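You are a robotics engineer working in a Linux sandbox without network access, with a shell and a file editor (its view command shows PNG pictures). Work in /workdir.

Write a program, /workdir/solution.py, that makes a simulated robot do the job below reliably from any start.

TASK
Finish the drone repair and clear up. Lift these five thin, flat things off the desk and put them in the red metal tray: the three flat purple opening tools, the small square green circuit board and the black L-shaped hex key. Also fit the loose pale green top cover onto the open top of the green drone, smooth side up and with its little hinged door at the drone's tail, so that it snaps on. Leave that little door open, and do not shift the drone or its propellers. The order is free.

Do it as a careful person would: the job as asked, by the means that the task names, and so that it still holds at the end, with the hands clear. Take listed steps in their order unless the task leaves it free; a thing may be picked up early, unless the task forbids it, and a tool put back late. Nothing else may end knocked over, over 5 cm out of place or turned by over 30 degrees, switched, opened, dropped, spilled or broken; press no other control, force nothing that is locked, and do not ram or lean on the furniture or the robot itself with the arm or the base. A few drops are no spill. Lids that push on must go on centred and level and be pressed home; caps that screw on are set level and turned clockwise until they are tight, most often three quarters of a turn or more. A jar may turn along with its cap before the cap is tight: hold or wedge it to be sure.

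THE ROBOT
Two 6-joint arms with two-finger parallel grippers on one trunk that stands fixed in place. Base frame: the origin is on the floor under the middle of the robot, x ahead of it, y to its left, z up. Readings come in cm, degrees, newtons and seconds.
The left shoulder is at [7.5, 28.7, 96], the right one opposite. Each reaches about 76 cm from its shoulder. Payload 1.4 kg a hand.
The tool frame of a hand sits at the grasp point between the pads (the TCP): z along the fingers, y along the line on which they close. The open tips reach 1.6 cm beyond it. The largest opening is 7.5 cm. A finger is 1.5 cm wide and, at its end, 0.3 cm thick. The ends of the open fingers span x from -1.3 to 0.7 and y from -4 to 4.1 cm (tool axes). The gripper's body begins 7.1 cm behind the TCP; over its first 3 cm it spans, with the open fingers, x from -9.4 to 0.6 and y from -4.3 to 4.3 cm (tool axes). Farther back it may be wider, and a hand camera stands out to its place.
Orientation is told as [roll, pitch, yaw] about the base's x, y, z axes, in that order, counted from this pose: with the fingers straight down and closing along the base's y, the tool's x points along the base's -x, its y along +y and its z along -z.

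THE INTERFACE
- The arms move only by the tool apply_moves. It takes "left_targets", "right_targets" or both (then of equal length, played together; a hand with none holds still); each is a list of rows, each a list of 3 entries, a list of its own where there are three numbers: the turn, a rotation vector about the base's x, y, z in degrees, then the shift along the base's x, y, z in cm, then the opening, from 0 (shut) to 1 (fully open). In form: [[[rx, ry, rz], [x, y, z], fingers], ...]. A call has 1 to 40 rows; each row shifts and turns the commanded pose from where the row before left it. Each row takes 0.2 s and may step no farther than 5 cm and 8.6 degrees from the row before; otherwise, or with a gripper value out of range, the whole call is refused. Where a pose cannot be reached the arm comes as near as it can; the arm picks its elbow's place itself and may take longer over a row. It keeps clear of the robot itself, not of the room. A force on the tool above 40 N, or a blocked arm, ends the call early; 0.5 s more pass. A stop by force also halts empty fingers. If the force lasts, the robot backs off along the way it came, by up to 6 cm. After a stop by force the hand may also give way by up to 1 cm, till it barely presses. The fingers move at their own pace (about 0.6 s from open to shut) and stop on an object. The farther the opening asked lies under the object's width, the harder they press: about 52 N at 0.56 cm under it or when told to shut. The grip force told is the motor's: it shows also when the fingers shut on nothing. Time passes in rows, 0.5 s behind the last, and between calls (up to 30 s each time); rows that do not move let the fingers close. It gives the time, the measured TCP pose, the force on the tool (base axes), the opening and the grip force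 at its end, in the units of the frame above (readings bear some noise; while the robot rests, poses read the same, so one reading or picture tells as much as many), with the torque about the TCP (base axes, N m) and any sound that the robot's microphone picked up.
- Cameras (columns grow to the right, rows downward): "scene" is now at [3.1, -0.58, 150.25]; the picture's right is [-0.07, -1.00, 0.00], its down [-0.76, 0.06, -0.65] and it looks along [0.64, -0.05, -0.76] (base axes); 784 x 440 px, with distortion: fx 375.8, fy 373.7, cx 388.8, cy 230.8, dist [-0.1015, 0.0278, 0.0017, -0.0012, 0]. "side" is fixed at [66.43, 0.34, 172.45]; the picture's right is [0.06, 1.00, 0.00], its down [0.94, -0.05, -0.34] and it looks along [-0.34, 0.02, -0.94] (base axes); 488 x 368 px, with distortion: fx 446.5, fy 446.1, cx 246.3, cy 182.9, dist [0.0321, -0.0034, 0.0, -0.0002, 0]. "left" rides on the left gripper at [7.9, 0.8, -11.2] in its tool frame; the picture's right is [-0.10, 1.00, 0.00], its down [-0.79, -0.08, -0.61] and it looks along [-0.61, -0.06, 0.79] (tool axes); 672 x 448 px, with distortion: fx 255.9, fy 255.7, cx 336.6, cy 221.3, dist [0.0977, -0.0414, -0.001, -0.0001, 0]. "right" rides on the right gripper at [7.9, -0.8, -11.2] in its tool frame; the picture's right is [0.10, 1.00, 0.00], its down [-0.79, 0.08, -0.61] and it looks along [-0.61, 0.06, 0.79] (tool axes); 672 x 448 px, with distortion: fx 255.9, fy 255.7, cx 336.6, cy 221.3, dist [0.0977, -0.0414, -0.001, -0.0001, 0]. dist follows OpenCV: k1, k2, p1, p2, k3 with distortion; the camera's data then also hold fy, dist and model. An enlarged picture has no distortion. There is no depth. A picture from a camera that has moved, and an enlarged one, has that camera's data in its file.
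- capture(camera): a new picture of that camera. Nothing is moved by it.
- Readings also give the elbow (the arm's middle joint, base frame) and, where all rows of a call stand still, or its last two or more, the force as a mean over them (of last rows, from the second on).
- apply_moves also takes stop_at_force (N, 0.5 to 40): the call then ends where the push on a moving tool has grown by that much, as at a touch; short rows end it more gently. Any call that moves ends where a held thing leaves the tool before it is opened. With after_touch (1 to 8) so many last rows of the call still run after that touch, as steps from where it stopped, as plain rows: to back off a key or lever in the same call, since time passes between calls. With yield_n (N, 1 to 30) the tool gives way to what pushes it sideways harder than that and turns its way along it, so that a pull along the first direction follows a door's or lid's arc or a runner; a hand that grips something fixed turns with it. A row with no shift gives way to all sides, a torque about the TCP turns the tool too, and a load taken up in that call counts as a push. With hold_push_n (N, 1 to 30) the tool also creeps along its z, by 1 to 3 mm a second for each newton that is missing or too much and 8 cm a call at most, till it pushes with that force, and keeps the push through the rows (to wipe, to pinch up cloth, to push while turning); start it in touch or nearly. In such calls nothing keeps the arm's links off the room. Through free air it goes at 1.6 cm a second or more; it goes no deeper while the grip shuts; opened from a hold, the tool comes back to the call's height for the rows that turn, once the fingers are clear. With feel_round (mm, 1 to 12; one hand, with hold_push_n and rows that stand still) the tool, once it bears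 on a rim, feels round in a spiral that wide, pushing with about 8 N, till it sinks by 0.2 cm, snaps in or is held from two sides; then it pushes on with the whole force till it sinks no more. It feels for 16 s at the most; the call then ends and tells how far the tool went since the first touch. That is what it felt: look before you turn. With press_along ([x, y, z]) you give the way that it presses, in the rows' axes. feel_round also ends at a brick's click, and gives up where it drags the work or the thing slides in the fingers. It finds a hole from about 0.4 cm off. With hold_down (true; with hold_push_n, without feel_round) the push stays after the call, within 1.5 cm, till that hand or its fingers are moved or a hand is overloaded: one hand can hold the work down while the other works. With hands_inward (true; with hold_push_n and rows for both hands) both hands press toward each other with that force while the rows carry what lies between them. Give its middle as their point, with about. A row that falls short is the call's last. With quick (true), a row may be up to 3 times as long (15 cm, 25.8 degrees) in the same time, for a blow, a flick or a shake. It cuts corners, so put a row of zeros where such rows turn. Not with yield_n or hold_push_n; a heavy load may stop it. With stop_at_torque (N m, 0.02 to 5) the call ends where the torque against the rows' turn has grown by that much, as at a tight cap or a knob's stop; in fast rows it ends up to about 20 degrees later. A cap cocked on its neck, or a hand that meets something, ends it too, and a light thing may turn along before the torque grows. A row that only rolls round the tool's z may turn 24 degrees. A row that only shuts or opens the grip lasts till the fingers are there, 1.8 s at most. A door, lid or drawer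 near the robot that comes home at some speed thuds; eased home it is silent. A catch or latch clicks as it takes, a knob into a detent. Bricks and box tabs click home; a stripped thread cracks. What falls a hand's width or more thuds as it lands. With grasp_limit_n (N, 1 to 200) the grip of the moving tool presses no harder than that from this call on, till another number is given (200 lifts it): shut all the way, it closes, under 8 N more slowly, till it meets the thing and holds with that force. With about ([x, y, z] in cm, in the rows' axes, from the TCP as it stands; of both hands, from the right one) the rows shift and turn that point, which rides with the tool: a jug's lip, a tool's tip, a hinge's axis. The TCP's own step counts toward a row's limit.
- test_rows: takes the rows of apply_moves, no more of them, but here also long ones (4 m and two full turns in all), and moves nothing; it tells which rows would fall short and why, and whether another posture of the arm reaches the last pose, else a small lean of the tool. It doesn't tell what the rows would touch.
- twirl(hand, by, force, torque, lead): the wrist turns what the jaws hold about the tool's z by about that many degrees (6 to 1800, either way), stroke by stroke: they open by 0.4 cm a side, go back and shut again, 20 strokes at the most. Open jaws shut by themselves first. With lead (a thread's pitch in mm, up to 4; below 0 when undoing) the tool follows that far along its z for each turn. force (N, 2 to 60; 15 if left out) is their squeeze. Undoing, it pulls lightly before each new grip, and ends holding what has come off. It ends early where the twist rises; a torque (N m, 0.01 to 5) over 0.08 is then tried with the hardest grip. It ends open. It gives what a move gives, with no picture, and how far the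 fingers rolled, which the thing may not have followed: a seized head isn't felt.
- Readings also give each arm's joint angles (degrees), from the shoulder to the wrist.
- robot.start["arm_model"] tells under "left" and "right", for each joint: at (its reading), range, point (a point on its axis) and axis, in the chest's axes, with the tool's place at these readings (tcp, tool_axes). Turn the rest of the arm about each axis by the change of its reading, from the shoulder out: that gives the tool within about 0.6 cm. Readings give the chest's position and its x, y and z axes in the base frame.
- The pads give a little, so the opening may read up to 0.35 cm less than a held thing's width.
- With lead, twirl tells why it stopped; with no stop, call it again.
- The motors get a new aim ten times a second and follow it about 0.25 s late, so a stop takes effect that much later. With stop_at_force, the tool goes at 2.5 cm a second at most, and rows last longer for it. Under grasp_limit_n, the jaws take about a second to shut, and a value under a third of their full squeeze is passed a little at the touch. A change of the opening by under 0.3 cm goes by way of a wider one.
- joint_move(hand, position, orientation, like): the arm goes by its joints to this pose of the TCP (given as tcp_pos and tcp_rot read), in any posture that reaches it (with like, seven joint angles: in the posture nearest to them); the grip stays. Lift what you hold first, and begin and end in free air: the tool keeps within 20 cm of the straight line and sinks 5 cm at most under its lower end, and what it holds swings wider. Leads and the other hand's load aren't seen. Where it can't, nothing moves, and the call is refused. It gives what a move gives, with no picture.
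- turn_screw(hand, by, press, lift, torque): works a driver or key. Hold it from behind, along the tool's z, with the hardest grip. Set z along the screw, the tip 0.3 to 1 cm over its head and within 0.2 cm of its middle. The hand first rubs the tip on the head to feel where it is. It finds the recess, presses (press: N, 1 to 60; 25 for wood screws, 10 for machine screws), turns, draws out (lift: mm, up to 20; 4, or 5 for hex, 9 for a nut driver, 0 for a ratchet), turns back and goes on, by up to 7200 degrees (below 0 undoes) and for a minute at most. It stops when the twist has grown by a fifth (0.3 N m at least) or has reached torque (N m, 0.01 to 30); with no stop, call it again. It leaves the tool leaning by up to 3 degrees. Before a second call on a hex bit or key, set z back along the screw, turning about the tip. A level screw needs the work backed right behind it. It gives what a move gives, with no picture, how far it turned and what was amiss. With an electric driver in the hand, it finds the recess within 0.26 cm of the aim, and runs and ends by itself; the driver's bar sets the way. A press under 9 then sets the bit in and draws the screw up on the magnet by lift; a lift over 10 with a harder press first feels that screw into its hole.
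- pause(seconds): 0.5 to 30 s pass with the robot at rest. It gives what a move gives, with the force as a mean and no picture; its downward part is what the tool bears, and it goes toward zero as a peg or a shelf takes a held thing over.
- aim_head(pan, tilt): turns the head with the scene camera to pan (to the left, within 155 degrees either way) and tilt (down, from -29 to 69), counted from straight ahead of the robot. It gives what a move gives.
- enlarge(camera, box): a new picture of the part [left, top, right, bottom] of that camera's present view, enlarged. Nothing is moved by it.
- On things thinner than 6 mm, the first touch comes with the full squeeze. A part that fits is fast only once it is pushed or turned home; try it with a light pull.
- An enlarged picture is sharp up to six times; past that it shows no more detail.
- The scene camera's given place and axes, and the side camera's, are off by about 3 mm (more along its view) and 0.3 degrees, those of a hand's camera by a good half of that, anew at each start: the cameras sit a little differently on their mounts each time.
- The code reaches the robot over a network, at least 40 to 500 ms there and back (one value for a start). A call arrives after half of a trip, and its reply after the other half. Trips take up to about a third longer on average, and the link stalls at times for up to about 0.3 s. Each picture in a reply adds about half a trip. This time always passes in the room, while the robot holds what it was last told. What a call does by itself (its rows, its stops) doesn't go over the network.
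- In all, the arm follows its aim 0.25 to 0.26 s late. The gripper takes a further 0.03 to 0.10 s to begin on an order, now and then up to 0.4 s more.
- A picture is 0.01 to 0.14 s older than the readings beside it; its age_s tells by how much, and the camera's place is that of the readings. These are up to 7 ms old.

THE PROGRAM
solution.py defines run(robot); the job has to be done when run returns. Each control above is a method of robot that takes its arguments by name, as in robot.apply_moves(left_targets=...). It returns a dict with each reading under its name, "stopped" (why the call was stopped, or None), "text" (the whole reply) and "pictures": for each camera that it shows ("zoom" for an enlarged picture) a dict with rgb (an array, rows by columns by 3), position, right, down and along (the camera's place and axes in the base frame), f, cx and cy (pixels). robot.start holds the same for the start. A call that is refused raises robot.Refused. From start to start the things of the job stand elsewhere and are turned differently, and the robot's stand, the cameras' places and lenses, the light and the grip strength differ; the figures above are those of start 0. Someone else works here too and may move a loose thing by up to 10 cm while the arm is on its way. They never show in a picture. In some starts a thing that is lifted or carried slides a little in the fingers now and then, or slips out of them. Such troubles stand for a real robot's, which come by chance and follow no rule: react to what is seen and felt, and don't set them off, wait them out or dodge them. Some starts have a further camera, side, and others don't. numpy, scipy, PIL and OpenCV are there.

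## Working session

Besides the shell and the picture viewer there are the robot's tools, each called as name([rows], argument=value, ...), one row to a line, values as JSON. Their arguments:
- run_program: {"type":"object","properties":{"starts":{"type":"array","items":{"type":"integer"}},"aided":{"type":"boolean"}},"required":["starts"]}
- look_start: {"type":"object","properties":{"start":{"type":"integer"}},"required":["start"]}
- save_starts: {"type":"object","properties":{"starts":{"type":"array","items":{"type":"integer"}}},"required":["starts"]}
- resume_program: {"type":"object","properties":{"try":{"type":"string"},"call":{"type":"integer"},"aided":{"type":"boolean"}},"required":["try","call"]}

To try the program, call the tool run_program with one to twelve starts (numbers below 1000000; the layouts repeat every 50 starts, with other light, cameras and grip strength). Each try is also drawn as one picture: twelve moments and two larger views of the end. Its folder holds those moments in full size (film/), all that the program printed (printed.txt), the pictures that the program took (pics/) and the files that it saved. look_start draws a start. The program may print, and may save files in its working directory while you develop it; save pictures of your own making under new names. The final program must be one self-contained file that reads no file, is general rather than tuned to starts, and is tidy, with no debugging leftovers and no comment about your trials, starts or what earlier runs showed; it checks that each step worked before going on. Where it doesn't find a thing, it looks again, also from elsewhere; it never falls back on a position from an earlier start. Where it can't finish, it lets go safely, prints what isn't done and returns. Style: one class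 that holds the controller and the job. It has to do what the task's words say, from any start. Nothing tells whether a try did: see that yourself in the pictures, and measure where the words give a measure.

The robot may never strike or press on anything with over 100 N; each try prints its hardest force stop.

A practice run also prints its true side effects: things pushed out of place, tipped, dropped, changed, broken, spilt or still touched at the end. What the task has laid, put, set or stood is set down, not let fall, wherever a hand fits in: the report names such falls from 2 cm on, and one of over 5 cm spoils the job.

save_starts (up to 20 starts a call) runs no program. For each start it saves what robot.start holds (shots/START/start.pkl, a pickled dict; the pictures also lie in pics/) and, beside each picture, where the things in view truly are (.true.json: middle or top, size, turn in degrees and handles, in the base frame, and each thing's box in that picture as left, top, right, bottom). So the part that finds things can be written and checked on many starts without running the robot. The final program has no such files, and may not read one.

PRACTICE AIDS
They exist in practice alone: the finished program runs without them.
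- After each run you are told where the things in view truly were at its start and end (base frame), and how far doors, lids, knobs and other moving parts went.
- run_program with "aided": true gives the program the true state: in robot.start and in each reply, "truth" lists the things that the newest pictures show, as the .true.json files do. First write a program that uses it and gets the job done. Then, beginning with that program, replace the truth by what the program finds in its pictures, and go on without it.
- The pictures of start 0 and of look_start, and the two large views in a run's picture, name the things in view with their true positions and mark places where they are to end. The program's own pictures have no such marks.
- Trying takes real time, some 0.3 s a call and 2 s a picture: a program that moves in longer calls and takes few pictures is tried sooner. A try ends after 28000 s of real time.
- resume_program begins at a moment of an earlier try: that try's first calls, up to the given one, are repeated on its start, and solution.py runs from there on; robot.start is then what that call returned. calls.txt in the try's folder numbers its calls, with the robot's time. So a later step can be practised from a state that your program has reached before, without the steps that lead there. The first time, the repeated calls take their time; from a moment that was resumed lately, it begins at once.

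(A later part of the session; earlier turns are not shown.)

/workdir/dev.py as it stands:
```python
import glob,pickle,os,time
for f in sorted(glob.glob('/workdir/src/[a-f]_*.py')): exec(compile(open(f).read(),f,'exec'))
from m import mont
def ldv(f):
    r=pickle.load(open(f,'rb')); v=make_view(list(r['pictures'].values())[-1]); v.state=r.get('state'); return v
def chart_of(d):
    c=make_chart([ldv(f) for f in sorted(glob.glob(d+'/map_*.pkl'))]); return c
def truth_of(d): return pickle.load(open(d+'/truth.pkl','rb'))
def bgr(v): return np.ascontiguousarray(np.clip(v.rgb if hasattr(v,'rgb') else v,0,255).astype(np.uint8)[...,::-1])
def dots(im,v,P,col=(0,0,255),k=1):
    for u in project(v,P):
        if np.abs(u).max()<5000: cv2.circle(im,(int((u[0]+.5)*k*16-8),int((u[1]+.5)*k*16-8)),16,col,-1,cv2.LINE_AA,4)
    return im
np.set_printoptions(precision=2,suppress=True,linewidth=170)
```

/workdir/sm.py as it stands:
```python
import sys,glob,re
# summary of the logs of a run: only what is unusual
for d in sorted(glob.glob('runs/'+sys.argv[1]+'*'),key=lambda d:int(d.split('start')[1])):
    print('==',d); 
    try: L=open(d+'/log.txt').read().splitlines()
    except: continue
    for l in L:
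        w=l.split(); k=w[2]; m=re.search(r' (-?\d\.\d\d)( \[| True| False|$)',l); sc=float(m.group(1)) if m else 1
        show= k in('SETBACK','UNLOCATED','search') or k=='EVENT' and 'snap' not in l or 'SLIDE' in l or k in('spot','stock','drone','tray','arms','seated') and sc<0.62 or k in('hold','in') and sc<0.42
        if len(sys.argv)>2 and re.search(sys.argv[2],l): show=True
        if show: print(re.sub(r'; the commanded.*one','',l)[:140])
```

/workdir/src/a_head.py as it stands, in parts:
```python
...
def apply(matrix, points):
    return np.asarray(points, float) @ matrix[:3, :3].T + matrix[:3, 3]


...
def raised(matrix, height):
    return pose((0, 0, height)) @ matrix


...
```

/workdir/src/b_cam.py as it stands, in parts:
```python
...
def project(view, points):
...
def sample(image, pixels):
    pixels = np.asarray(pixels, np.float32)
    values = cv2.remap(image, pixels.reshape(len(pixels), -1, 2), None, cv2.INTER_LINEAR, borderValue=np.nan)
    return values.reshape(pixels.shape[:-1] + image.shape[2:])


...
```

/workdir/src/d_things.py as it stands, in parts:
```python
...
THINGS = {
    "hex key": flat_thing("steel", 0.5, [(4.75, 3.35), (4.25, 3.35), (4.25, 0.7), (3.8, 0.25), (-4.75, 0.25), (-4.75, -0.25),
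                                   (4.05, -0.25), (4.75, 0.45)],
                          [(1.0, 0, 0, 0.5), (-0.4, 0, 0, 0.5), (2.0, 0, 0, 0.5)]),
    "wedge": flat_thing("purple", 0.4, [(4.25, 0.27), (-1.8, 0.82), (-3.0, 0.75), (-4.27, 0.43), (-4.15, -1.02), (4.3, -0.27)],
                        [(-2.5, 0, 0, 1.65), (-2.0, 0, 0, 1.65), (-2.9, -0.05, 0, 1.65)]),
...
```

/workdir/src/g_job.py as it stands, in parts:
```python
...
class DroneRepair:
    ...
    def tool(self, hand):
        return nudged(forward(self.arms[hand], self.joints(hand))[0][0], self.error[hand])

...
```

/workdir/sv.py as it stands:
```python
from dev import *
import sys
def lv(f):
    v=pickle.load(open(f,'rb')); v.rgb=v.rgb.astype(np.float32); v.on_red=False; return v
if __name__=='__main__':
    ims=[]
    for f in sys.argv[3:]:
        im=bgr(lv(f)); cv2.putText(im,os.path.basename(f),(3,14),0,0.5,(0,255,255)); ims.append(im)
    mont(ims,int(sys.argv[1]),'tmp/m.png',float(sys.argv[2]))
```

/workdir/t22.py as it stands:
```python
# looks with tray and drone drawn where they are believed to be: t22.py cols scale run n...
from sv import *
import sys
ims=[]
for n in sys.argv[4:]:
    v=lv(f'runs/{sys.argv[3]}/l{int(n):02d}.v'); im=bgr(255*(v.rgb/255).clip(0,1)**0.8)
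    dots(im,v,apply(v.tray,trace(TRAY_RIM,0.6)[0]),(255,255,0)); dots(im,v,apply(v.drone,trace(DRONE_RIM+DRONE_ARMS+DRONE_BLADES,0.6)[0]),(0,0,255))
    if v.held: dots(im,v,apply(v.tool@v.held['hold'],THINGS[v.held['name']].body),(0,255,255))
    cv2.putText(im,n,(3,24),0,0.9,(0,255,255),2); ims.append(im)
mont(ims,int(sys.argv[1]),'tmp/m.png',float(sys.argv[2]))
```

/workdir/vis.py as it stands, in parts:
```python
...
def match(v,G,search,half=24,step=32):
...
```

run_program(starts=[1,4,12,13,14,15])

```text
start 1: the program ran to its end; ended at 430 s after 242 calls; force stops 0; side effects: none; picture: runs/022_start1/film.png
truly, at the start (base frame, cm): hex key middle [32.8, -14.0, 75.2], turned -81.0 degrees; red battery tray top [41.5, 2.1, 75.2], turned 90.0 degrees; wide opening wedge middle [38.7, -6.0, 75.2], turned 90.0 degrees; pry tool middle [50.7, -6.4, 75.2], turned 92.0 degrees; steel case opener middle [50.8, -18.3, 75.2], turned 100.0 degrees; spare motor board middle [43.9, -26.3, 75.1], turned -38.0 degrees; camera drone middle [44.0, 14.2, 77.1], turned 75.0 degrees; front left motor middle [37.8, 6.4, 79.7], turned to -0.1 degrees (shut 0.0, open 360.0); front left first propeller blade middle [39.5, 7.9, 80.2], turned to 0.6 degrees (shut 0.0, open 360.0); front left second propeller blade middle [39.8, 8.8, 80.4], turned to 1.0 degrees (shut 0.0, open 360.0); front left drone arm middle [38.6, 7.6, 78.3], turned to 0.0 degrees (shut 0.0, open 100.0); drone camera middle [37.7, 15.3, 77.2], turned to 0.0 degrees (shut 0.0, open -85.0); front right first propeller blade middle [39.2, 23.8, 80.1], turned to -1.0 degrees (shut 0.0, open 360.0); red battery tray middle [41.5, 2.1, 76.7], turned 90.0 degrees; front right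 motor middle [41.8, 23.7, 79.5], turned to 0.1 degrees (shut 0.0, open 360.0); front right drone arm middle [41.9, 22.2, 78.1], turned to 0.1 degrees (shut 0.0, open 100.0)
truly, at the end (base frame, cm): hex key middle [41.4, -0.4, 75.4], turned 170.0 degrees; red battery tray top [41.5, 2.1, 75.2], turned 90.0 degrees; wide opening wedge middle [41.6, 0.5, 76.4], turned 96.0 degrees; pry tool middle [41.7, 2.6, 75.4], turned 75.0 degrees; steel case opener middle [43.1, 2.6, 75.8], turned 145.0 degrees; spare motor board middle [41.4, 2.4, 76.1], turned -158.0 degrees; camera drone middle [43.9, 14.1, 77.1], turned 74.0 degrees; front right second propeller blade middle [42.0, 26.8, 80.0], turned to 1.1 degrees (shut 0.0, open 360.0); front right first propeller blade middle [39.2, 23.8, 80.1], turned to -1.1 degrees (shut 0.0, open 360.0); screw of the front right second propeller blade middle [41.3, 24.3, 80.2], turned 71.0 degrees; screw of the front right first propeller blade middle [41.7, 23.4, 80.2], turned 71.0 degrees; front right motor middle [41.8, 23.6, 79.5], turned to 0.1 degrees (shut 0.0, open 360.0); front right drone arm middle [41.9, 22.1, 78.1], turned to 0.3 degrees (shut 0.0, open 100.0); drone camera middle [37.6, 15.3, 77.2], turned to 0.0 degrees (shut 0.0, open -85.0); drone top cover middle [43.0, 13.9, 79.0], turned 75.0 degrees; rear right first propeller blade middle [51.6, 21.8, 77.9], turned to -1.3 degrees (shut 0.0, open 360.0)
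truly, parts that move: front left motor turns from 0 (shut) to 360 (open) degrees: -0.1 at the start, -0.1 to -0.1 on the way, -0.1 at the end; front left first propeller blade turns from 0 (shut) to 360 (open) degrees: 0.6 at the start, 0.6 to 0.6 on the way, 0.6 at the end; front left second propeller blade turns from 0 (shut) to 360 (open) degrees: 1 at the start, 1 to 1 on the way, 1 at the end; front left drone arm turns from 0 (shut) to 100 (open) degrees: 0 at the start, 0 to 0.1 on the way, 0 at the end; drone camera turns from 0 (shut) to -85 (open) degrees: 0 at the start, 0 to 0 on the way, 0 at the end; front right first propeller blade turns from 0 (shut) to 360 (open) degrees: -1 at the start, -1.1 to -1 on the way, -1.1 at the end; front right motor turns from 0 (shut) to 360 (open) degrees: 0.1 at the start, 0.1 to 0.1 on the way, 0.1 at the end; front right drone arm turns from 0 (shut) to 100 (open) degrees: 0.1 at the start, 0 to 0.3 on the way, 0.3 at the end
Setback: the right arm stopped in row 5 (right hand): the held thing left the tool; the commanded pose is now the measured one
Done: the five things are in the tray and the cover is on the drone.
snapped True t 429.5 cpu 145

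start 4: the program ran to its end; ended at 557 s after 282 calls; force stops 0; side effects: none; picture: runs/022_start4/film.png
truly, at the start (base frame, cm): hex key middle [41.4, -18.3, 75.2], turned -85.0 degrees; red battery tray top [53.0, -2.5, 75.2], turned -175.0 degrees; wide opening wedge middle [52.4, -17.3, 75.2], turned 93.0 degrees; pry tool middle [60.2, -15.3, 75.2], turned -173.0 degrees; steel case opener middle [57.1, -25.3, 75.2], turned 167.0 degrees; spare motor board middle [62.2, -26.8, 75.1], turned -162.0 degrees; camera drone middle [46.5, 14.0, 77.0], turned -82.0 degrees; chipped propeller blade middle [35.7, 18.7, 78.1], turned to -0.0 degrees (shut 0.0, open 360.0); rear left first propeller blade middle [37.7, 19.2, 78.0], turned to 0.0 degrees (shut 0.0, open 360.0); rear left motor middle [36.5, 21.6, 77.4], turned to 0.0 degrees (shut 0.0, open 360.0); rear right motor middle [39.8, 3.8, 77.4], turned to 0.0 degrees (shut 0.0, open 360.0); rear left drone arm middle [38.0, 19.9, 76.5], turned to 0.0 degrees (shut 0.0, open 100.0); rear right drone arm middle [40.7, 6.0, 76.5], turned to 0.0 degrees (shut 0.0, open 100.0); rear right first propeller blade middle [42.4, 4.1, 78.0], turned to 0.0 degrees (shut 0.0, open 360.0); rear right second propeller blade middle [40.1, 0.4, 78.0], turned to -0.0 degrees (shut 0.0, open 360.0); front left second propeller blade middle [48.3, 20.7, 80.2], turned to 0.0 degrees (shut 0.0, open 360.0)
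truly, at the end (base frame, cm): hex key middle [53.4, -2.4, 75.4], turned -83.0 degrees; red battery tray top [53.0, -2.5, 75.2], turned -175.0 degrees; wide opening wedge middle [53.1, -1.1, 75.7], turned 101.0 degrees; pry tool middle [49.9, -2.8, 76.0], turned -167.0 degrees; steel case opener middle [55.1, -1.7, 75.9], turned 64.0 degrees; spare motor board middle [54.5, -1.0, 76.3], turned 146.0 degrees; camera drone middle [46.6, 14.0, 77.0], turned -83.0 degrees; chipped propeller blade middle [35.8, 18.7, 78.1], turned to -0.1 degrees (shut 0.0, open 360.0); rear left first propeller blade middle [37.8, 19.2, 78.0], turned to -0.2 degrees (shut 0.0, open 360.0); rear left drone arm middle [38.2, 19.9, 76.5], turned to 0.0 degrees (shut 0.0, open 100.0); screw of the front left first propeller blade middle [49.5, 24.1, 80.1], turned -86.0 degrees; front left motor middle [49.4, 23.6, 79.5], turned to -0.1 degrees (shut 0.0, open 360.0); front left first propeller blade middle [48.4, 21.6, 80.0], turned to -0.4 degrees (shut 0.0, open 360.0); screw of the front left second propeller blade middle [49.8, 23.1, 80.3], turned -86.0 degrees; front left second propeller blade middle [48.4, 20.7, 80.2], turned to -0.3 degrees (shut 0.0, open 360.0); front left drone arm middle [49.1, 22.2, 78.1], turned to 0.0 degrees (shut 0.0, open 100.0)
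truly, parts that move: chipped propeller blade turns from 0 (shut) to 360 (open) degrees: -0 at the start, -0.1 to -0 on the way, -0.1 at the end; rear left first propeller blade turns from 0 (shut) to 360 (open) degrees: 0 at the start, -0.2 to 0 on the way, -0.2 at the end; rear left motor turns from 0 (shut) to 360 (open) degrees: 0 at the start, 0 to 0 on the way, 0 at the end; rear right motor turns from 0 (shut) to 360 (open) degrees: 0 at the start, 0 to 0 on the way, 0 at the end; rear left drone arm turns from 0 (shut) to 100 (open) degrees: 0 at the start, 0 to 0 on the way, 0 at the end; rear right drone arm turns from 0 (shut) to 100 (open) degrees: 0 at the start, 0 to 0 on the way, 0 at the end; rear right first propeller blade turns from 0 (shut) to 360 (open) degrees: 0 at the start, 0 to 0 on the way, 0 at the end; rear right second propeller blade turns from 0 (shut) to 360 (open) degrees: -0 at the start, -0.2 to -0 on the way, -0.2 at the end
Setback: the fingers missed the pry tool
Done: the five things are in the tray and the cover is on the drone.
snapped True t 556.5 cpu 156

start 12: the program ran to its end; ended at 1133 s after 481 calls; force stops 0; side effects: none; picture: runs/022_start12/film.png
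truly, at the start (base frame, cm): hex key middle [42.1, -15.6, 75.2], turned -9.0 degrees; red battery tray top [47.2, 2.9, 75.2], turned -159.0 degrees; wide opening wedge middle [43.7, -6.0, 75.2], turned 90.0 degrees; pry tool middle [57.4, -14.1, 75.2], turned 171.0 degrees; steel case opener middle [53.9, -18.1, 75.2], turned 13.0 degrees; spare motor board middle [53.9, -32.4, 75.1], turned 160.0 degrees; camera drone middle [40.1, 19.2, 77.0], turned -97.0 degrees; rear right first propeller blade middle [33.7, 10.6, 78.0], turned to 0.0 degrees (shut 0.0, open 360.0); rear right second propeller blade middle [30.5, 7.7, 78.0], turned to -0.0 degrees (shut 0.0, open 360.0); rear right motor middle [31.0, 11.0, 77.4], turned to 0.0 degrees (shut 0.0, open 360.0); rear right drone arm middle [32.5, 12.9, 76.5], turned to 0.0 degrees (shut 0.0, open 100.0); front right motor middle [43.7, 10.2, 79.5], turned to 0.0 degrees (shut 0.0, open 360.0); front right second propeller blade middle [43.9, 7.1, 80.1], turned to -0.0 degrees (shut 0.0, open 360.0); front right drone arm middle [43.3, 11.6, 78.1], turned to 0.0 degrees (shut 0.0, open 100.0); front right first propeller blade middle [46.2, 10.5, 80.1], turned to -0.0 degrees (shut 0.0, open 360.0); chipped propeller blade middle [30.9, 26.4, 78.1], turned to -0.0 degrees (shut 0.0, open 360.0)
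truly, at the end (base frame, cm): hex key middle [47.6, 2.2, 76.0], turned 79.0 degrees; red battery tray top [47.2, 2.9, 75.2], turned -159.0 degrees; wide opening wedge middle [48.2, -0.4, 75.6], turned 140.0 degrees; pry tool middle [47.6, 2.3, 75.5], turned 149.0 degrees; steel case opener middle [48.3, 2.1, 76.0], turned 166.0 degrees; spare motor board middle [48.9, 1.6, 75.3], turned 105.0 degrees; camera drone middle [40.5, 19.1, 77.0], turned -97.0 degrees; chipped propeller blade middle [31.2, 26.2, 78.1], turned to 0.0 degrees (shut 0.0, open 360.0); rear left first propeller blade middle [33.2, 26.3, 78.0], turned to 0.0 degrees (shut 0.0, open 360.0); rear left drone arm middle [33.7, 26.9, 76.5], turned to 0.0 degrees (shut 0.0, open 100.0); battery door middle [34.3, 19.9, 79.5], turned to 0.1 degrees (shut 75.0, open 0.0); screw of the front left first propeller blade middle [45.7, 28.2, 80.1], turned -100.0 degrees; front left first propeller blade middle [44.0, 26.1, 80.0], turned to -0.0 degrees (shut 0.0, open 360.0); front left second propeller blade middle [43.8, 25.1, 80.2], turned to -0.0 degrees (shut 0.0, open 360.0); front left motor middle [45.5, 27.7, 79.5], turned to 0.0 degrees (shut 0.0, open 360.0); screw of the front left second propeller blade middle [45.8, 27.2, 80.3], turned -100.0 degrees
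truly, parts that move: rear right first propeller blade turns from 0 (shut) to 360 (open) degrees: 0 at the start, 0 to 0 on the way, 0 at the end; rear right second propeller blade turns from 0 (shut) to 360 (open) degrees: -0 at the start, -0 to -0 on the way, 0 at the end; rear right motor turns from 0 (shut) to 360 (open) degrees: 0 at the start, 0 to 0 on the way, 0 at the end; rear right drone arm turns from 0 (shut) to 100 (open) degrees: 0 at the start, 0 to 0 on the way, 0 at the end; front right motor turns from 0 (shut) to 360 (open) degrees: 0 at the start, 0 to 0 on the way, 0 at the end; front right second propeller blade turns from 0 (shut) to 360 (open) degrees: -0 at the start, -0.1 to -0 on the way, -0.1 at the end; front right drone arm turns from 0 (shut) to 100 (open) degrees: 0 at the start, 0 to 0.2 on the way, 0 at the end; front right first propeller blade turns from 0 (shut) to 360 (open) degrees: -0 at the start, -0 to -0 on the way, -0 at the end
Setback: the right arm stopped in row 11 (right hand): the held thing left the tool; the commanded pose is now the measured one
Setback: the right arm stopped in row 5 (right hand): the held thing left the tool; the commanded pose is now the measured one
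Setback: the case opener is no longer where it was
Setback: the wedge could not be brought within the fingers
Setback: the right arm stopped in row 5 (right hand): the held thing left the tool; the commanded pose is now the measured one
Setback: the case opener is no longer where it was
Done: the five things are in the tray and the cover is on the drone.
snapped True t 1132.7 cpu 374

start 13: the program ran to its end; ended at 440 s after 232 calls; force stops 0; side effects: none; picture: runs/022_start13/film.png
truly, at the start (base frame, cm): hex key middle [38.3, -25.9, 75.2], turned -165.0 degrees; red battery tray top [44.3, -2.3, 75.2], turned 18.0 degrees; wide opening wedge middle [41.5, -17.1, 75.2], turned -99.0 degrees; pry tool middle [33.1, -16.7, 75.2], turned -175.0 degrees; steel case opener middle [49.9, -26.3, 75.2], turned 119.0 degrees; spare motor board middle [40.9, -37.1, 75.1], turned 121.0 degrees; camera drone middle [37.6, 14.9, 77.0], turned 170.0 degrees; front right first propeller blade middle [28.5, 9.3, 80.1], turned to -0.0 degrees (shut 0.0, open 360.0); front right second propeller blade middle [25.2, 11.7, 80.1], turned to -0.0 degrees (shut 0.0, open 360.0); front right motor middle [28.4, 11.8, 79.5], turned to 0.0 degrees (shut 0.0, open 360.0); front right drone arm middle [29.8, 12.1, 78.1], turned to 0.0 degrees (shut 0.0, open 100.0); drone camera middle [37.0, 8.4, 77.1], turned to 0.0 degrees (shut 0.0, open -85.0); front left second propeller blade middle [43.3, 11.1, 80.2], turned to 0.0 degrees (shut 0.0, open 360.0); front left first propeller blade middle [44.3, 10.9, 80.0], turned to 0.0 degrees (shut 0.0, open 360.0); front left motor middle [45.8, 9.3, 79.5], turned to -0.0 degrees (shut 0.0, open 360.0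); rear right first propeller blade middle [29.3, 21.8, 78.0], turned to 0.0 degrees (shut 0.0, open 360.0)
truly, at the end (base frame, cm): hex key middle [46.4, -2.1, 75.4], turned -71.0 degrees; red battery tray top [44.3, -2.3, 75.2], turned 18.0 degrees; wide opening wedge middle [43.5, -3.6, 75.3], turned -161.0 degrees; pry tool middle [45.9, -1.3, 75.6], turned -149.0 degrees; steel case opener middle [45.3, -3.7, 75.8], turned 55.0 degrees; spare motor board middle [43.2, -3.2, 76.0], turned 106.0 degrees; camera drone middle [37.5, 14.8, 77.0], turned 170.0 degrees; rear right second propeller blade middle [26.5, 25.0, 78.0], turned to -0.7 degrees (shut 0.0, open 360.0); rear right first propeller blade middle [29.2, 21.6, 78.0], turned to 0.0 degrees (shut 0.0, open 360.0); rear right drone arm middle [31.6, 22.8, 76.5], turned to 0.0 degrees (shut 0.0, open 100.0); battery door middle [38.6, 20.9, 79.5], turned to 0.1 degrees (shut 75.0, open 0.0); chipped propeller blade middle [45.1, 23.7, 78.1], turned to -0.1 degrees (shut 0.0, open 360.0); front right second propeller blade middle [25.2, 11.6, 80.1], turned to -0.8 degrees (shut 0.0, open 360.0); drone power button middle [35.4, 16.6, 76.7], slid to -0.0 (shut 0.0, open 0.1); screw of the front right first propeller blade middle [28.6, 11.6, 80.2], turned 167.0 degrees; front right motor middle [28.3, 11.7, 79.5], turned to -0.0 degrees (shut 0.0, open 360.0)
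truly, parts that move: front right first propeller blade turns from 0 (shut) to 360 (open) degrees: -0 at the start, -0 to -0 on the way, -0 at the end; front right second propeller blade turns from 0 (shut) to 360 (open) degrees: -0 at the start, -0.8 to -0 on the way, -0.8 at the end; front right motor turns from 0 (shut) to 360 (open) degrees: 0 at the start, 0 to 0 on the way, -0 at the end; front right drone arm turns from 0 (shut) to 100 (open) degrees: 0 at the start, 0 to 0.1 on the way, 0 at the end; drone camera turns from 0 (shut) to -85 (open) degrees: 0 at the start, 0 to 0 on the way, 0 at the end; front left second propeller blade turns from 0 (shut) to 360 (open) degrees: 0 at the start, -0.2 to 0 on the way, -0.2 at the end; front left first propeller blade turns from 0 (shut) to 360 (open) degrees: 0 at the start, -0.2 to 0 on the way, -0.2 at the end; front left motor turns from 0 (shut) to 360 (open) degrees: -0 at the start, -0 to -0 on the way, 0 at the end
Done: the five things are in the tray and the cover is on the drone.
snapped True t 440.0 cpu 132

start 14: the program ran to its end; ended at 471 s after 237 calls; force stops 0; side effects: none; picture: runs/022_start14/film.png
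truly, at the start (base frame, cm): hex key middle [38.7, -32.1, 75.2], turned -13.0 degrees; red battery tray top [52.0, -6.9, 75.2], turned 76.0 degrees; wide opening wedge middle [38.2, -11.3, 75.2], turned -1.0 degrees; pry tool middle [50.2, -16.9, 75.2], turned 74.0 degrees; steel case opener middle [54.6, -27.5, 75.2], turned -110.0 degrees; spare motor board middle [52.7, -34.5, 75.1], turned -130.0 degrees; camera drone middle [42.8, 9.5, 77.0], turned 132.0 degrees; front right first propeller blade middle [32.2, 10.6, 80.1], turned to -0.0 degrees (shut 0.0, open 360.0); front right second propeller blade middle [31.1, 14.6, 80.1], turned to -0.0 degrees (shut 0.0, open 360.0); front right motor middle [33.7, 12.7, 79.5], turned to 0.0 degrees (shut 0.0, open 360.0); front right drone arm middle [35.0, 12.1, 78.1], turned to 0.0 degrees (shut 0.0, open 100.0); drone camera middle [38.4, 4.7, 77.1], turned to 0.0 degrees (shut 0.0, open -85.0); front left second propeller blade middle [45.1, 3.0, 80.2], turned to 0.0 degrees (shut 0.0, open 360.0); front left first propeller blade middle [45.6, 2.2, 80.0], turned to 0.0 degrees (shut 0.0, open 360.0); front left motor middle [45.9, 0.0, 79.5], turned to -0.0 degrees (shut 0.0, open 360.0); front left drone arm middle [45.4, 1.3, 78.1], turned to 0.0 degrees (shut 0.0, open 100.0)
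truly, at the end (base frame, cm): hex key middle [52.1, -6.3, 75.4], turned 1.0 degrees; red battery tray top [52.0, -6.9, 75.2], turned 76.0 degrees; wide opening wedge middle [49.8, -6.4, 75.8], turned 13.0 degrees; pry tool middle [52.2, -8.7, 75.4], turned 84.0 degrees; steel case opener middle [51.2, -5.4, 75.3], turned -94.0 degrees; spare motor board middle [52.6, -7.3, 75.8], turned -15.0 degrees; camera drone middle [42.7, 9.4, 77.0], turned 132.0 degrees; rear right second propeller blade middle [40.3, 24.3, 78.0], turned to -0.9 degrees (shut 0.0, open 360.0); screw of the rear right second propeller blade middle [41.7, 22.0, 78.1], turned 129.0 degrees; front right second propeller blade middle [31.0, 14.5, 80.1], turned to -0.6 degrees (shut 0.0, open 360.0); screw of the rear right first propeller blade middle [42.6, 21.6, 78.1], turned 129.0 degrees; rear right first propeller blade middle [40.4, 19.9, 78.0], turned to 0.1 degrees (shut 0.0, open 360.0); rear right motor middle [42.4, 21.7, 77.4], turned to -0.0 degrees (shut 0.0, open 360.0); screw of the front right second propeller blade middle [32.8, 12.6, 80.2], turned 129.0 degrees; screw of the front right first propeller blade middle [33.7, 12.4, 80.2], turned 129.0 degrees; front right motor middle [33.6, 12.6, 79.5], turned to -0.0 degrees (shut 0.0, open 360.0)
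truly, parts that move: front right first propeller blade turns from 0 (shut) to 360 (open) degrees: -0 at the start, -0 to -0 on the way, 0 at the end; front right second propeller blade turns from 0 (shut) to 360 (open) degrees: -0 at the start, -0.6 to -0 on the way, -0.6 at the end; front right motor turns from 0 (shut) to 360 (open) degrees: 0 at the start, 0 to 0 on the way, -0 at the end; front right drone arm turns from 0 (shut) to 100 (open) degrees: 0 at the start, 0 to 0.1 on the way, 0 at the end; drone camera turns from 0 (shut) to -85 (open) degrees: 0 at the start, 0 to 0 on the way, 0 at the end; front left second propeller blade turns from 0 (shut) to 360 (open) degrees: 0 at the start, -0.1 to 0 on the way, -0.1 at the end; front left first propeller blade turns from 0 (shut) to 360 (open) degrees: 0 at the start, -0.1 to 0 on the way, -0.1 at the end; front left motor turns from 0 (shut) to 360 (open) degrees: -0 at the start, -0 to -0 on the way, -0 at the end
Setback: the right arm stopped in row 4 (right hand): the held thing left the tool; the commanded pose is now the measured one
Setback: the right arm stopped in row 19 (right hand): the held thing left the tool; the commanded pose is now the measured one
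Done: the five things are in the tray and the cover is on the drone.
snapped True t 471.2 cpu 152

start 15: the program ran to its end; ended at 374 s after 192 calls; force stops 0; side effects: none; picture: runs/022_start15/film.png
truly, at the start (base frame, cm): hex key middle [40.3, -19.3, 75.2], turned 17.0 degrees; red battery tray top [42.2, -2.2, 75.2], turned 97.0 degrees; wide opening wedge middle [49.2, -12.0, 75.2], turned -92.0 degrees; pry tool middle [51.1, -18.7, 75.2], turned 138.0 degrees; steel case opener middle [52.1, -25.2, 75.2], turned 62.0 degrees; spare motor board middle [41.5, -30.7, 75.1], turned -76.0 degrees; camera drone middle [44.5, 13.2, 77.0], turned 154.0 degrees; front right first propeller blade middle [34.3, 10.3, 80.1], turned to -0.0 degrees (shut 0.0, open 360.0); front right second propeller blade middle [31.8, 13.7, 80.1], turned to -0.0 degrees (shut 0.0, open 360.0); front right motor middle [34.8, 12.9, 79.5], turned to 0.0 degrees (shut 0.0, open 360.0); front right drone arm middle [36.3, 12.8, 78.1], turned to 0.0 degrees (shut 0.0, open 100.0); drone camera middle [42.2, 7.2, 77.1], turned to 0.0 degrees (shut 0.0, open -85.0); rear right first propeller blade middle [38.5, 22.2, 78.0], turned to 0.0 degrees (shut 0.0, open 360.0); red battery tray middle [42.2, -2.2, 76.7], turned 97.0 degrees; front left second propeller blade middle [49.0, 8.1, 80.2], turned to 0.0 degrees (shut 0.0, open 360.0); front left first propeller blade middle [49.8, 7.5, 80.0], turned to 0.0 degrees (shut 0.0, open 360.0)
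truly, at the end (base frame, cm): hex key middle [41.9, -1.9, 75.4], turned 23.0 degrees; red battery tray top [42.2, -2.2, 75.2], turned 97.0 degrees; wide opening wedge middle [41.6, -1.7, 75.3], turned -67.0 degrees; pry tool middle [41.9, -1.7, 75.8], turned 62.0 degrees; steel case opener middle [43.1, -1.9, 76.3], turned -170.0 degrees; spare motor board middle [41.8, -3.6, 76.2], turned 100.0 degrees; camera drone middle [44.4, 13.1, 77.0], turned 154.0 degrees; rear right second propeller blade middle [36.7, 26.0, 78.0], turned to -1.8 degrees (shut 0.0, open 360.0); screw of the rear right first propeller blade middle [39.7, 24.4, 78.1], turned 151.0 degrees; rear right motor middle [39.6, 24.4, 77.4], turned to -0.0 degrees (shut 0.0, open 360.0); rear right first propeller blade middle [38.4, 22.0, 78.0], turned to 0.9 degrees (shut 0.0, open 360.0); rear right drone arm middle [40.9, 22.4, 76.5], turned to 0.0 degrees (shut 0.0, open 100.0); front right second propeller blade middle [31.7, 13.5, 80.1], turned to -1.3 degrees (shut 0.0, open 360.0); screw of the front right second propeller blade middle [34.1, 12.3, 80.2], turned 151.0 degrees; screw of the front right first propeller blade middle [35.0, 12.5, 80.2], turned 151.0 degrees; front right motor middle [34.7, 12.6, 79.5], turned to 0.1 degrees (shut 0.0, open 360.0)
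truly, parts that move: front right first propeller blade turns from 0 (shut) to 360 (open) degrees: -0 at the start, -0 to -0 on the way, -0 at the end; front right second propeller blade turns from 0 (shut) to 360 (open) degrees: -0 at the start, -1.3 to -0 on the way, -1.3 at the end; front right motor turns from 0 (shut) to 360 (open) degrees: 0 at the start, 0 to 0.1 on the way, 0.1 at the end; front right drone arm turns from 0 (shut) to 100 (open) degrees: 0 at the start, 0 to 0.2 on the way, 0 at the end; drone camera turns from 0 (shut) to -85 (open) degrees: 0 at the start, 0 to 0 on the way, 0 at the end; rear right first propeller blade turns from 0 (shut) to 360 (open) degrees: 0 at the start, 0 to 0.9 on the way, 0.9 at the end; front left second propeller blade turns from 0 (shut) to 360 (open) degrees: 0 at the start, -0.6 to 0 on the way, -0.6 at the end; front left first propeller blade turns from 0 (shut) to 360 (open) degrees: 0 at the start, -0.5 to 0 on the way, -0.5 at the end
Done: the five things are in the tray and the cover is on the drone.
snapped True t 374.2 cpu 117
```

```bash
cd /workdir; cp -r src tmp/src_022; python3 sm.py 022 "shut|seated" | grep -v "stock drone" | cut -c1-125
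```

```text
== runs/022_start1
  58 L03 shut hex key 0.49 [31.27 -15.43 76.84 | -179.8 -0.5 -81.7]
 103 L10 shut wedge 1.62 [41.10 -6.33 76.98 | 179.8 10.2 174.6]
 106 L11 EVENT None stopped in row 5 (right hand): the held thing left the tool 41.93 -6.27 78.86 h-6 t11 s0
 106 L11 SETBACK the right arm stopped in row 5 (right hand): the held thing left the tool
 157 L13 shut pry tool 0.71 [51.75 -6.41 76.85 | 180.0 21.3 -172.8]
 203 L20 shut case opener 2.02 [49.99 -18.74 76.83 | 179.9 10.7 -172.4]
 250 L27 shut board 4.30 [43.83 -26.50 76.89 | -179.7 10.4 -128.5]
 288 L34 plan cover left SLIDE 42.54 36.56 76.30 h-88 t-0 s0 by [-1.04  5.91  0.  ]
 337 L39 shut cover 5.42 [42.91 40.36 76.54 | 179.9 -0.1 -90.0]
 368 L44 seated 0.80 True [0.01 0.14 -0.12 | 1.7 0.7 -0.2]
 398 L46 shut wedge 1.63 [40.78 -6.89 76.86 | -179.9 -0.6 178.3]
== runs/022_start4
  59 L03 shut hex key 0.43 [40.79 -17.91 76.81 | -172.1 -16.9 94.5]
  59 L04 hold hex key 0.35 [-0.32 0.06 -0.01 | -0.1 0.0 2.1]
  67 L05 hold hex key 0.36 [-0.16 0.00 -0.01 | -0.0 0.0 0.6]
  75 L06 hold hex key 0.16 [-0.29 0.03 -0.00 | 0.0 0.1 1.0]
  82 L07 hold hex key 0.22 [-0.11 -0.03 0.00 | -0.0 0.2 1.3]
 122 L10 shut wedge 1.55 [54.33 -17.43 76.63 | 179.8 20.7 178.4]
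 174 L17 shut case opener 2.05 [56.78 -27.35 76.58 | -180.0 20.0 -106.5]
 230 L24 shut board 4.71 [62.23 -27.27 76.54 | -179.8 31.7 -161.9]
 253 L29 plan pry tool right SLIDE 60.54 -15.50 75.62 h12 t30 s0 by [-8.46 -3.08  0.  ]
 285 L32 plan pry tool right SLIDE 61.07 -15.43 75.62 h13 t30 s-0 by [-8.46 -3.08  0.  ]
 344 L37 shut pry tool 0.01 [56.42 -18.67 76.82 | -176.1 20.4 -84.8]
 346 L37 SETBACK the fingers missed the pry tool
 376 L39 plan cover left SLIDE 52.57 31.47 76.30 h-88 t-0 s0 by [-3.   5.2  0. ]
 430 L44 shut cover 5.28 [51.44 36.68 76.57 | 180.0 30.5 90.3]
 468 L49 seated 0.72 False [-0.02 0.07 0.19 | -1.8 -0.3 0.8]
 487 L50 seated 0.68 True [0.03 0.10 0.15 | -1.4 -1.9 1.0]
 521 L52 shut pry tool 0.72 [54.70 -17.35 76.49 | 179.8 30.4 -105.6]
== runs/022_start12
  60 L03 shut hex key 0.50 [42.55 -17.22 76.32 | 180.0 10.4 171.7]
  70 L05 EVENT None stopped in row 11 (right hand): the held thing left the tool 46.54 -3.70 80.08 h39 t16 s2
  70 L05 SETBACK the right arm stopped in row 11 (right hand): the held thing left the tool
 132 L07 shut pry tool 0.66 [56.93 -12.61 76.16 | 177.3 -15.6 86.1]
 132 L08 hold pry tool 0.37 [0.41 0.01 -0.00 | 0.0 0.0 0.9]
 137 L09 hold pry tool 0.37 [0.30 0.07 -0.00 | 0.0 0.0 0.2]
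 142 L09 EVENT None stopped in row 5 (right hand): the held thing left the tool 52.06 -4.55 79.72 h-85 t-15 s1
 142 L09 SETBACK the right arm stopped in row 5 (right hand): the held thing left the tool
 201 L11 spot case opener 0.29 [53.23 -18.25 75.00 | 0.0 0.0 107.7]
 201 L11 SETBACK the case opener is no longer where it was
 262 L13 shut board 4.31 [53.59 -32.68 76.32 | -179.8 9.8 -110.5]
 280 L17 hold board 0.19 [0.02 -0.07 -0.00 | 0.1 0.0 0.5]
 291 L18 plan wedge right SLIDE 45.80 -5.75 75.40 h-62 t-0 s0 by [-1.92 -1.61  0.  ]
 328 L21 plan wedge right SLIDE 45.48 -5.97 75.40 h-63 t-0 s0 by [-1.92 -1.61  0.  ]
 365 L24 plan wedge right SLIDE 45.07 -6.19 75.40 h-62 t-0 s0 by [-1.92 -1.61  0.  ]
 400 L27 plan wedge right SLIDE 44.59 -6.50 75.40 h-62 t-0 s0 by [-1.92 -1.61  0.  ]
 434 L30 plan wedge right SLIDE 44.39 -6.18 75.52 h-92 t-15 s0 by [ 2.35 -0.86  0.  ]
 468 L33 plan wedge right SLIDE 46.26 -5.88 75.52 h-91 t-15 s0 by [-2.35 -0.86  0.  ]
 500 L36 plan wedge right SLIDE 45.49 -6.26 75.40 h-60 t-0 s0 by [-1.92 -1.61  0.  ]
 535 L39 plan wedge right SLIDE 45.11 -6.17 75.52 h-91 t-15 s0 by [-2.35 -0.86  0.  ]
 568 L42 SETBACK the wedge could not be brought within the fingers
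 615 L44 plan cover left SLIDE 47.06 36.48 76.30 h-87 t-0 s0 by [2.   3.46 0.  ]
 668 L49 shut cover 5.30 [48.52 39.84 76.58 | 179.8 30.6 92.1]
 708 L54 seated 0.78 False [0.24 -0.04 -0.05 | 0.1 2.4 1.0]
 725 L55 seated 0.76 True [0.29 -0.04 0.00 | 0.4 -0.4 0.8]
 758 L57 shut hex key 0.47 [41.10 -11.46 76.22 | 179.9 0.0 -166.1]
 764 L58 EVENT None stopped in row 5 (right hand): the held thing left the tool 41.16 -11.28 79.93 h14 t0 s0
 764 L58 SETBACK the right arm stopped in row 5 (right hand): the held thing left the tool
 821 L60 shut pry tool 0.76 [52.94 -9.29 76.30 | 179.9 20.8 -128.6]
 867 L67 spot case opener 0.49 [53.38 -18.18 75.00 | 0.0 0.0 100.9]
 867 L67 SETBACK the case opener is no longer where it was
 878 L67 plan wedge right SLIDE 44.40 -6.26 75.52 h-91 t-15 s0 by [ 1.92 -1.61  0.  ]
 970 L72 shut wedge 1.61 [46.05 -7.61 76.21 | 177.1 0.2 178.1]
1026 L79 shut hex key 0.51 [39.29 -13.35 76.42 | -180.0 20.5 -165.1]
1049 L83 hold hex key 0.40 [0.03 -0.12 0.01 | 0.2 -0.0 -1.0]
1091 L86 shut case opener 2.07 [53.40 -17.37 76.32 | 180.0 9.9 101.0]
== runs/022_start13
  53 L03 shut hex key 0.48 [36.68 -25.25 76.62 | -179.9 0.5 -165.8]
  86 L09 plan wedge right SLIDE 39.36 -10.87 75.52 h131 t-15 s0 by [-0.69 -3.94  0.  ]
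 150 L14 shut wedge 1.62 [40.08 -13.26 76.57 | -179.8 -0.2 131.1]
 202 L21 shut pry tool 0.82 [32.69 -17.54 76.63 | 179.9 -0.9 -80.4]
 255 L28 shut case opener 2.03 [49.00 -27.14 76.71 | -180.0 10.3 -152.1]
 264 L31 hold case opener 0.40 [0.56 0.55 -0.01 | -0.0 0.0 2.4]
 303 L35 shut board 4.30 [40.38 -37.81 76.57 | -179.9 0.1 -149.4]
 311 L38 hold board 0.28 [0.06 0.06 0.00 | -0.0 -0.0 0.0]
 319 L39 hold board 0.36 [0.08 0.01 0.00 | -0.0 0.0 2.1]
 344 L42 plan cover left SLIDE 42.25 31.31 76.30 h-88 t-0 s0 by [-1.04  5.91  0.  ]
 400 L47 shut cover 5.42 [42.84 35.63 76.70 | 179.5 -0.7 -89.4]
 434 L52 seated 0.78 True [0.02 -0.06 0.12 | 1.5 -1.3 0.2]
== runs/022_start14
  58 L03 shut hex key 0.50 [39.41 -32.96 76.51 | 180.0 10.4 166.8]
 116 L10 shut wedge 1.60 [38.27 -13.29 76.53 | -180.0 10.2 -96.3]
 122 L11 EVENT thud stopped in row 4 (right hand): the held thing left the tool 41.78 -13.07 80.05 h84 t10 s-1
 122 L11 SETBACK the right arm stopped in row 4 (right hand): the held thing left the tool
 175 L13 shut pry tool 0.79 [50.74 -16.10 76.58 | 179.8 10.8 169.0]
 219 L20 shut case opener 2.03 [55.31 -26.79 76.54 | 179.8 20.6 157.7]
 263 L27 shut board 4.29 [52.82 -33.74 76.48 | 180.0 10.2 140.1]
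 329 L36 shut cover 5.39 [47.73 27.04 76.80 | 179.9 -0.6 -88.1]
 365 L41 seated 0.81 False [-0.03 -0.07 0.08 | 2.0 0.4 -0.4]
 381 L42 seated 0.77 True [0.02 -0.09 0.04 | 1.3 -0.5 0.0]
 420 L45 shut wedge 1.59 [40.31 -3.27 76.55 | -180.0 20.4 -121.9]
 432 L47 EVENT thud stopped in row 19 (right hand): the held thing left the tool 50.06 -6.33 81.99 h-27 t19 s-1
 432 L47 SETBACK the right arm stopped in row 19 (right hand): the held thing left the tool
 461 L48 search wedge 0 None
== runs/022_start15
  59 L03 shut hex key 0.48 [39.77 -20.85 76.63 | -179.9 -0.2 -163.1]
  65 L05 hold hex key 0.39 [0.07 0.04 0.00 | -0.0 -0.0 0.1]
 116 L10 shut wedge 1.60 [46.20 -11.91 76.69 | -180.0 0.1 173.4]
 167 L17 shut pry tool 0.76 [50.86 -18.63 76.64 | -179.9 0.8 -127.6]
 218 L24 shut case opener 2.06 [50.14 -24.43 76.69 | -180.0 0.4 149.5]
 270 L31 shut board 4.68 [40.97 -30.42 76.71 | 179.8 -1.2 103.8]
 335 L40 shut cover 5.37 [47.25 31.31 76.72 | 180.0 -0.4 -88.2]
 367 L45 seated 0.81 True [0.13 -0.06 -0.00 | 0.6 -1.4 -0.3]
```

```bash
cd /workdir && python3 t22.py 3 0.7 022_start12 11 19 20 21 67 71; cp tmp/m.png tmp/m2.png; python3 t22.py 3 0.7 022_start4 30 31 32 34 35 37; grep "L3[0-7]" runs/022_start4/log.txt | cut -c1-140 | grep -v stock; grep "L\(19\|2[0-2]\)" runs/022_start12/log.txt | cut -c1-140
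```

```text
 260 L30 spot pry tool 0.97 [60.14 -15.62 75.00 | 0.0 0.0 102.3]
 270 L31 spot pry tool 0.96 [60.12 -15.69 75.00 | 0.0 0.0 102.2]
 285 L32 spot pry tool 0.93 [60.69 -15.52 75.00 | 0.0 0.0 102.6]
 285 L32 plan pry tool right SLIDE 61.07 -15.43 75.62 h13 t30 s-0 by [-8.46 -3.08  0.  ]
 292 L33 spot pry tool 0.96 [60.74 -15.45 75.00 | 0.0 0.0 102.6]
 303 L34 spot pry tool 0.96 [60.71 -15.46 75.00 | 0.0 0.0 102.8]
 317 L35 spot pry tool 0.97 [55.76 -17.26 75.00 | 0.0 0.0 95.0]
 317 L35 plan pry tool right 55.84 -18.23 75.15 h95 t20 s-3 op2.5 cost 2.8/7.7 -> 50.70 -4.14 77.31 h105 t30 s0
 325 L36 spot pry tool 0.94 [55.95 -17.35 75.00 | 0.0 0.0 95.1]
 335 L37 spot pry tool 0.94 [55.94 -17.35 75.00 | 0.0 0.0 95.2]
 344 L37 shut pry tool 0.01 [56.42 -18.67 76.82 | -176.1 20.4 -84.8]
 346 L37 SETBACK the fingers missed the pry tool
 301 L19 spot wedge 0.81 [43.21 -5.63 75.00 | 0.0 0.0 177.8]
 313 L20 spot wedge 0.74 [43.19 -5.68 75.00 | 0.0 0.0 176.3]
 328 L21 spot wedge 0.83 [42.98 -5.84 75.00 | 0.0 0.0 177.1]
 328 L21 plan wedge right SLIDE 45.48 -5.97 75.40 h-63 t-0 s0 by [-1.92 -1.61  0.  ]
 336 L22 spot wedge 0.83 [43.04 -5.81 75.00 | 0.0 0.0 177.5]
```

View /workdir/tmp/m2.png

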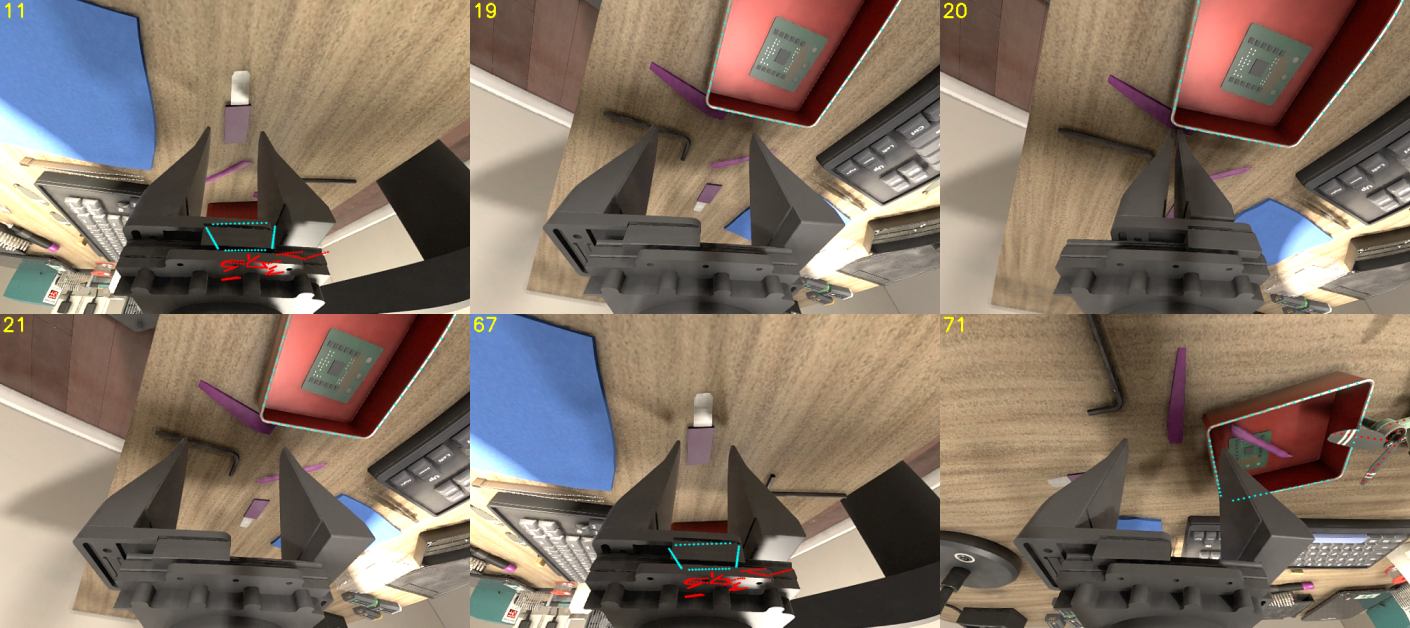

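View /workdir/tmp/m.png

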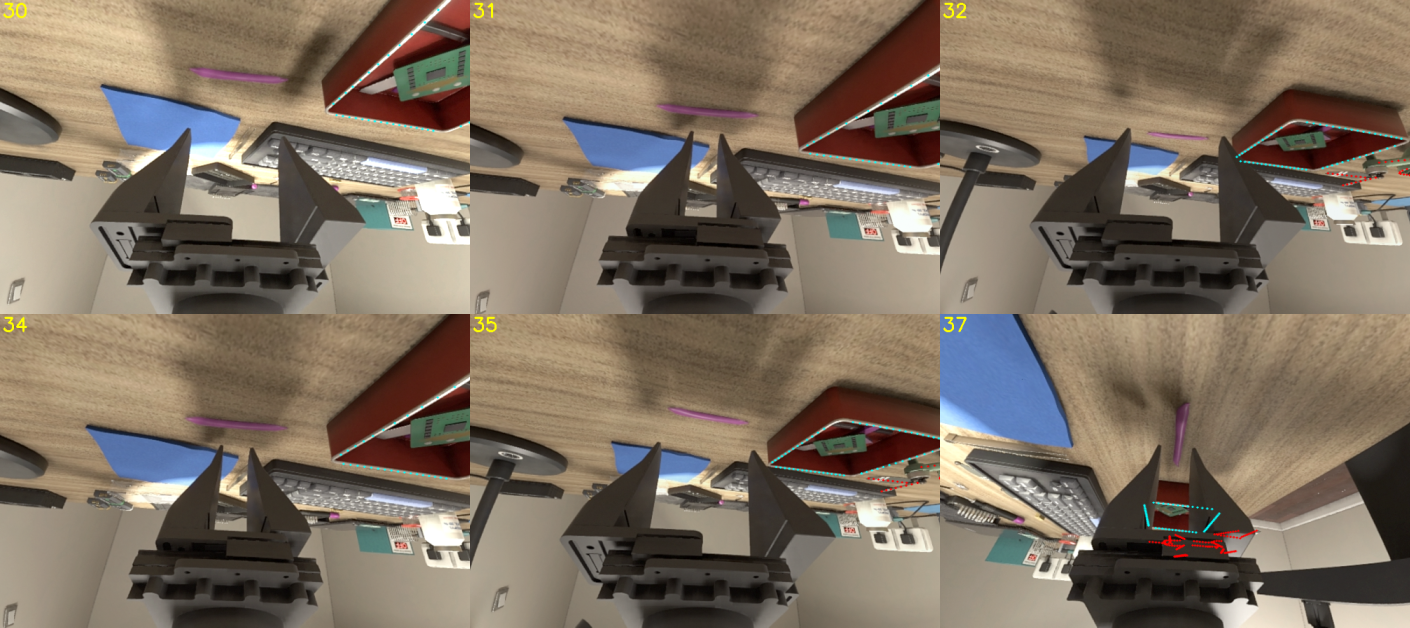

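```bash
cd /workdir && cat > t24.py <<'E'
# colour statistics inside each thing at all spot/hold looks, and of the wood around
from sv import *
import re,sys
rows={}
for d in sorted(glob.glob('runs/021*')+glob.glob('runs/022*')):
    for l in open(d+'/log.txt'):
        m=re.match(r' *\d+ L(\d+) (spot|hold) (wedge|pry tool|case opener|board) (-?[\d.]+)',l)
        if not m: continue
        v=lv(f'{d}/l{int(m[1]):02d}.v'); name=m[3]
        if m[2]=='spot' and name not in v.loose: continue
        G=v.loose[name] if m[2]=='spot' else v.tool@v.held['hold']
        px=project(v,apply(raised(G,0.3),THINGS[name].inside*(0.95,0.6,1))); ok=np.nan_to_num(sample(np.float32(v.hidden),px),nan=1)<0.5
        if ok.sum()<10: continue
        r,g,b=np.log(sample(cv2.GaussianBlur(v.rgb,(0,0),1),px[ok])+5).T
        rows.setdefault(name,[]).append((float(m[4]),d[5:]+':'+m[1]+m[2],np.median(g-r),np.median(b-g),np.median(r),ok.mean()))
for name,R in rows.items():
    A=np.array([r[2:5] for r in R]); print(name,len(R),'pct',*[np.percentile(A[:,k],[0,5,50,95,100]) for k in range(3)])
    for r in sorted(R)[:5]: print('   %.2f %s g-r %.2f b-g %.2f r %.1f vis %.2f'%r)
E
python3 t24.py
```

```text
wedge 116 pct [-0.96 -0.93 -0.81 -0.2  -0.18] [-0.36 -0.31  0.58  0.65  0.7 ] [3.35 3.66 4.23 4.64 4.92]
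   0.47 022_start15:14hold g-r -0.96 b-g 0.62 r 3.5 vis 1.00
   0.55 022_start14:47hold g-r -0.79 b-g 0.50 r 3.5 vis 0.93
   0.55 022_start15:12hold g-r -0.88 b-g 0.63 r 3.5 vis 0.79
   0.61 022_start15:11hold g-r -0.93 b-g 0.58 r 3.7 vis 1.00
   0.66 022_start13:18hold g-r -0.90 b-g 0.54 r 3.6 vis 1.00
pry tool 101 pct [-0.85 -0.77 -0.69 -0.54 -0.19] [-0.31  0.2   0.45  0.53  0.54] [3.95 4.08 4.6  5.04 5.1 ]
   0.21 021_start4:56hold g-r -0.28 b-g -0.09 r 4.8 vis 0.16
   0.29 021_start4:55hold g-r -0.34 b-g -0.05 r 4.1 vis 0.16
   0.37 022_start12:08hold g-r -0.58 b-g 0.42 r 5.0 vis 0.17
   0.37 022_start12:09hold g-r -0.58 b-g 0.42 r 5.1 vis 0.15
   0.38 021_start4:58hold g-r -0.71 b-g 0.29 r 4.2 vis 0.20
case opener 79 pct [-0.5  -0.42 -0.37 -0.23 -0.19] [-0.33  0.08  0.18  0.24  0.25] [3.4  3.53 4.17 4.76 4.93]
   0.29 022_start12:11spot g-r -0.23 b-g 0.07 r 4.8 vis 1.00
   0.40 022_start13:31hold g-r -0.32 b-g 0.08 r 3.6 vis 1.00
   0.42 021_start10:14hold g-r -0.42 b-g 0.20 r 3.4 vis 0.77
   0.47 021_start0:26hold g-r -0.23 b-g 0.09 r 4.1 vis 1.00
   0.49 022_start12:67spot g-r -0.23 b-g 0.08 r 4.8 vis 1.00
board 79 pct [-0.01  0.02  0.19  0.28  0.31] [-0.38 -0.36 -0.29 -0.2  -0.09] [3.03 3.09 3.58 4.25 4.82]
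   0.02 021_start0:52hold g-r 0.06 b-g -0.27 r 3.1 vis 0.75
   0.19 022_start12:17hold g-r 0.20 b-g -0.38 r 3.0 vis 1.00
   0.28 022_start13:38hold g-r 0.21 b-g -0.37 r 3.0 vis 1.00
   0.36 021_start6:25hold g-r 0.04 b-g -0.29 r 3.4 vis 1.00
   0.36 022_start13:39hold g-r 0.19 b-g -0.36 r 3.1 vis 1.00
```

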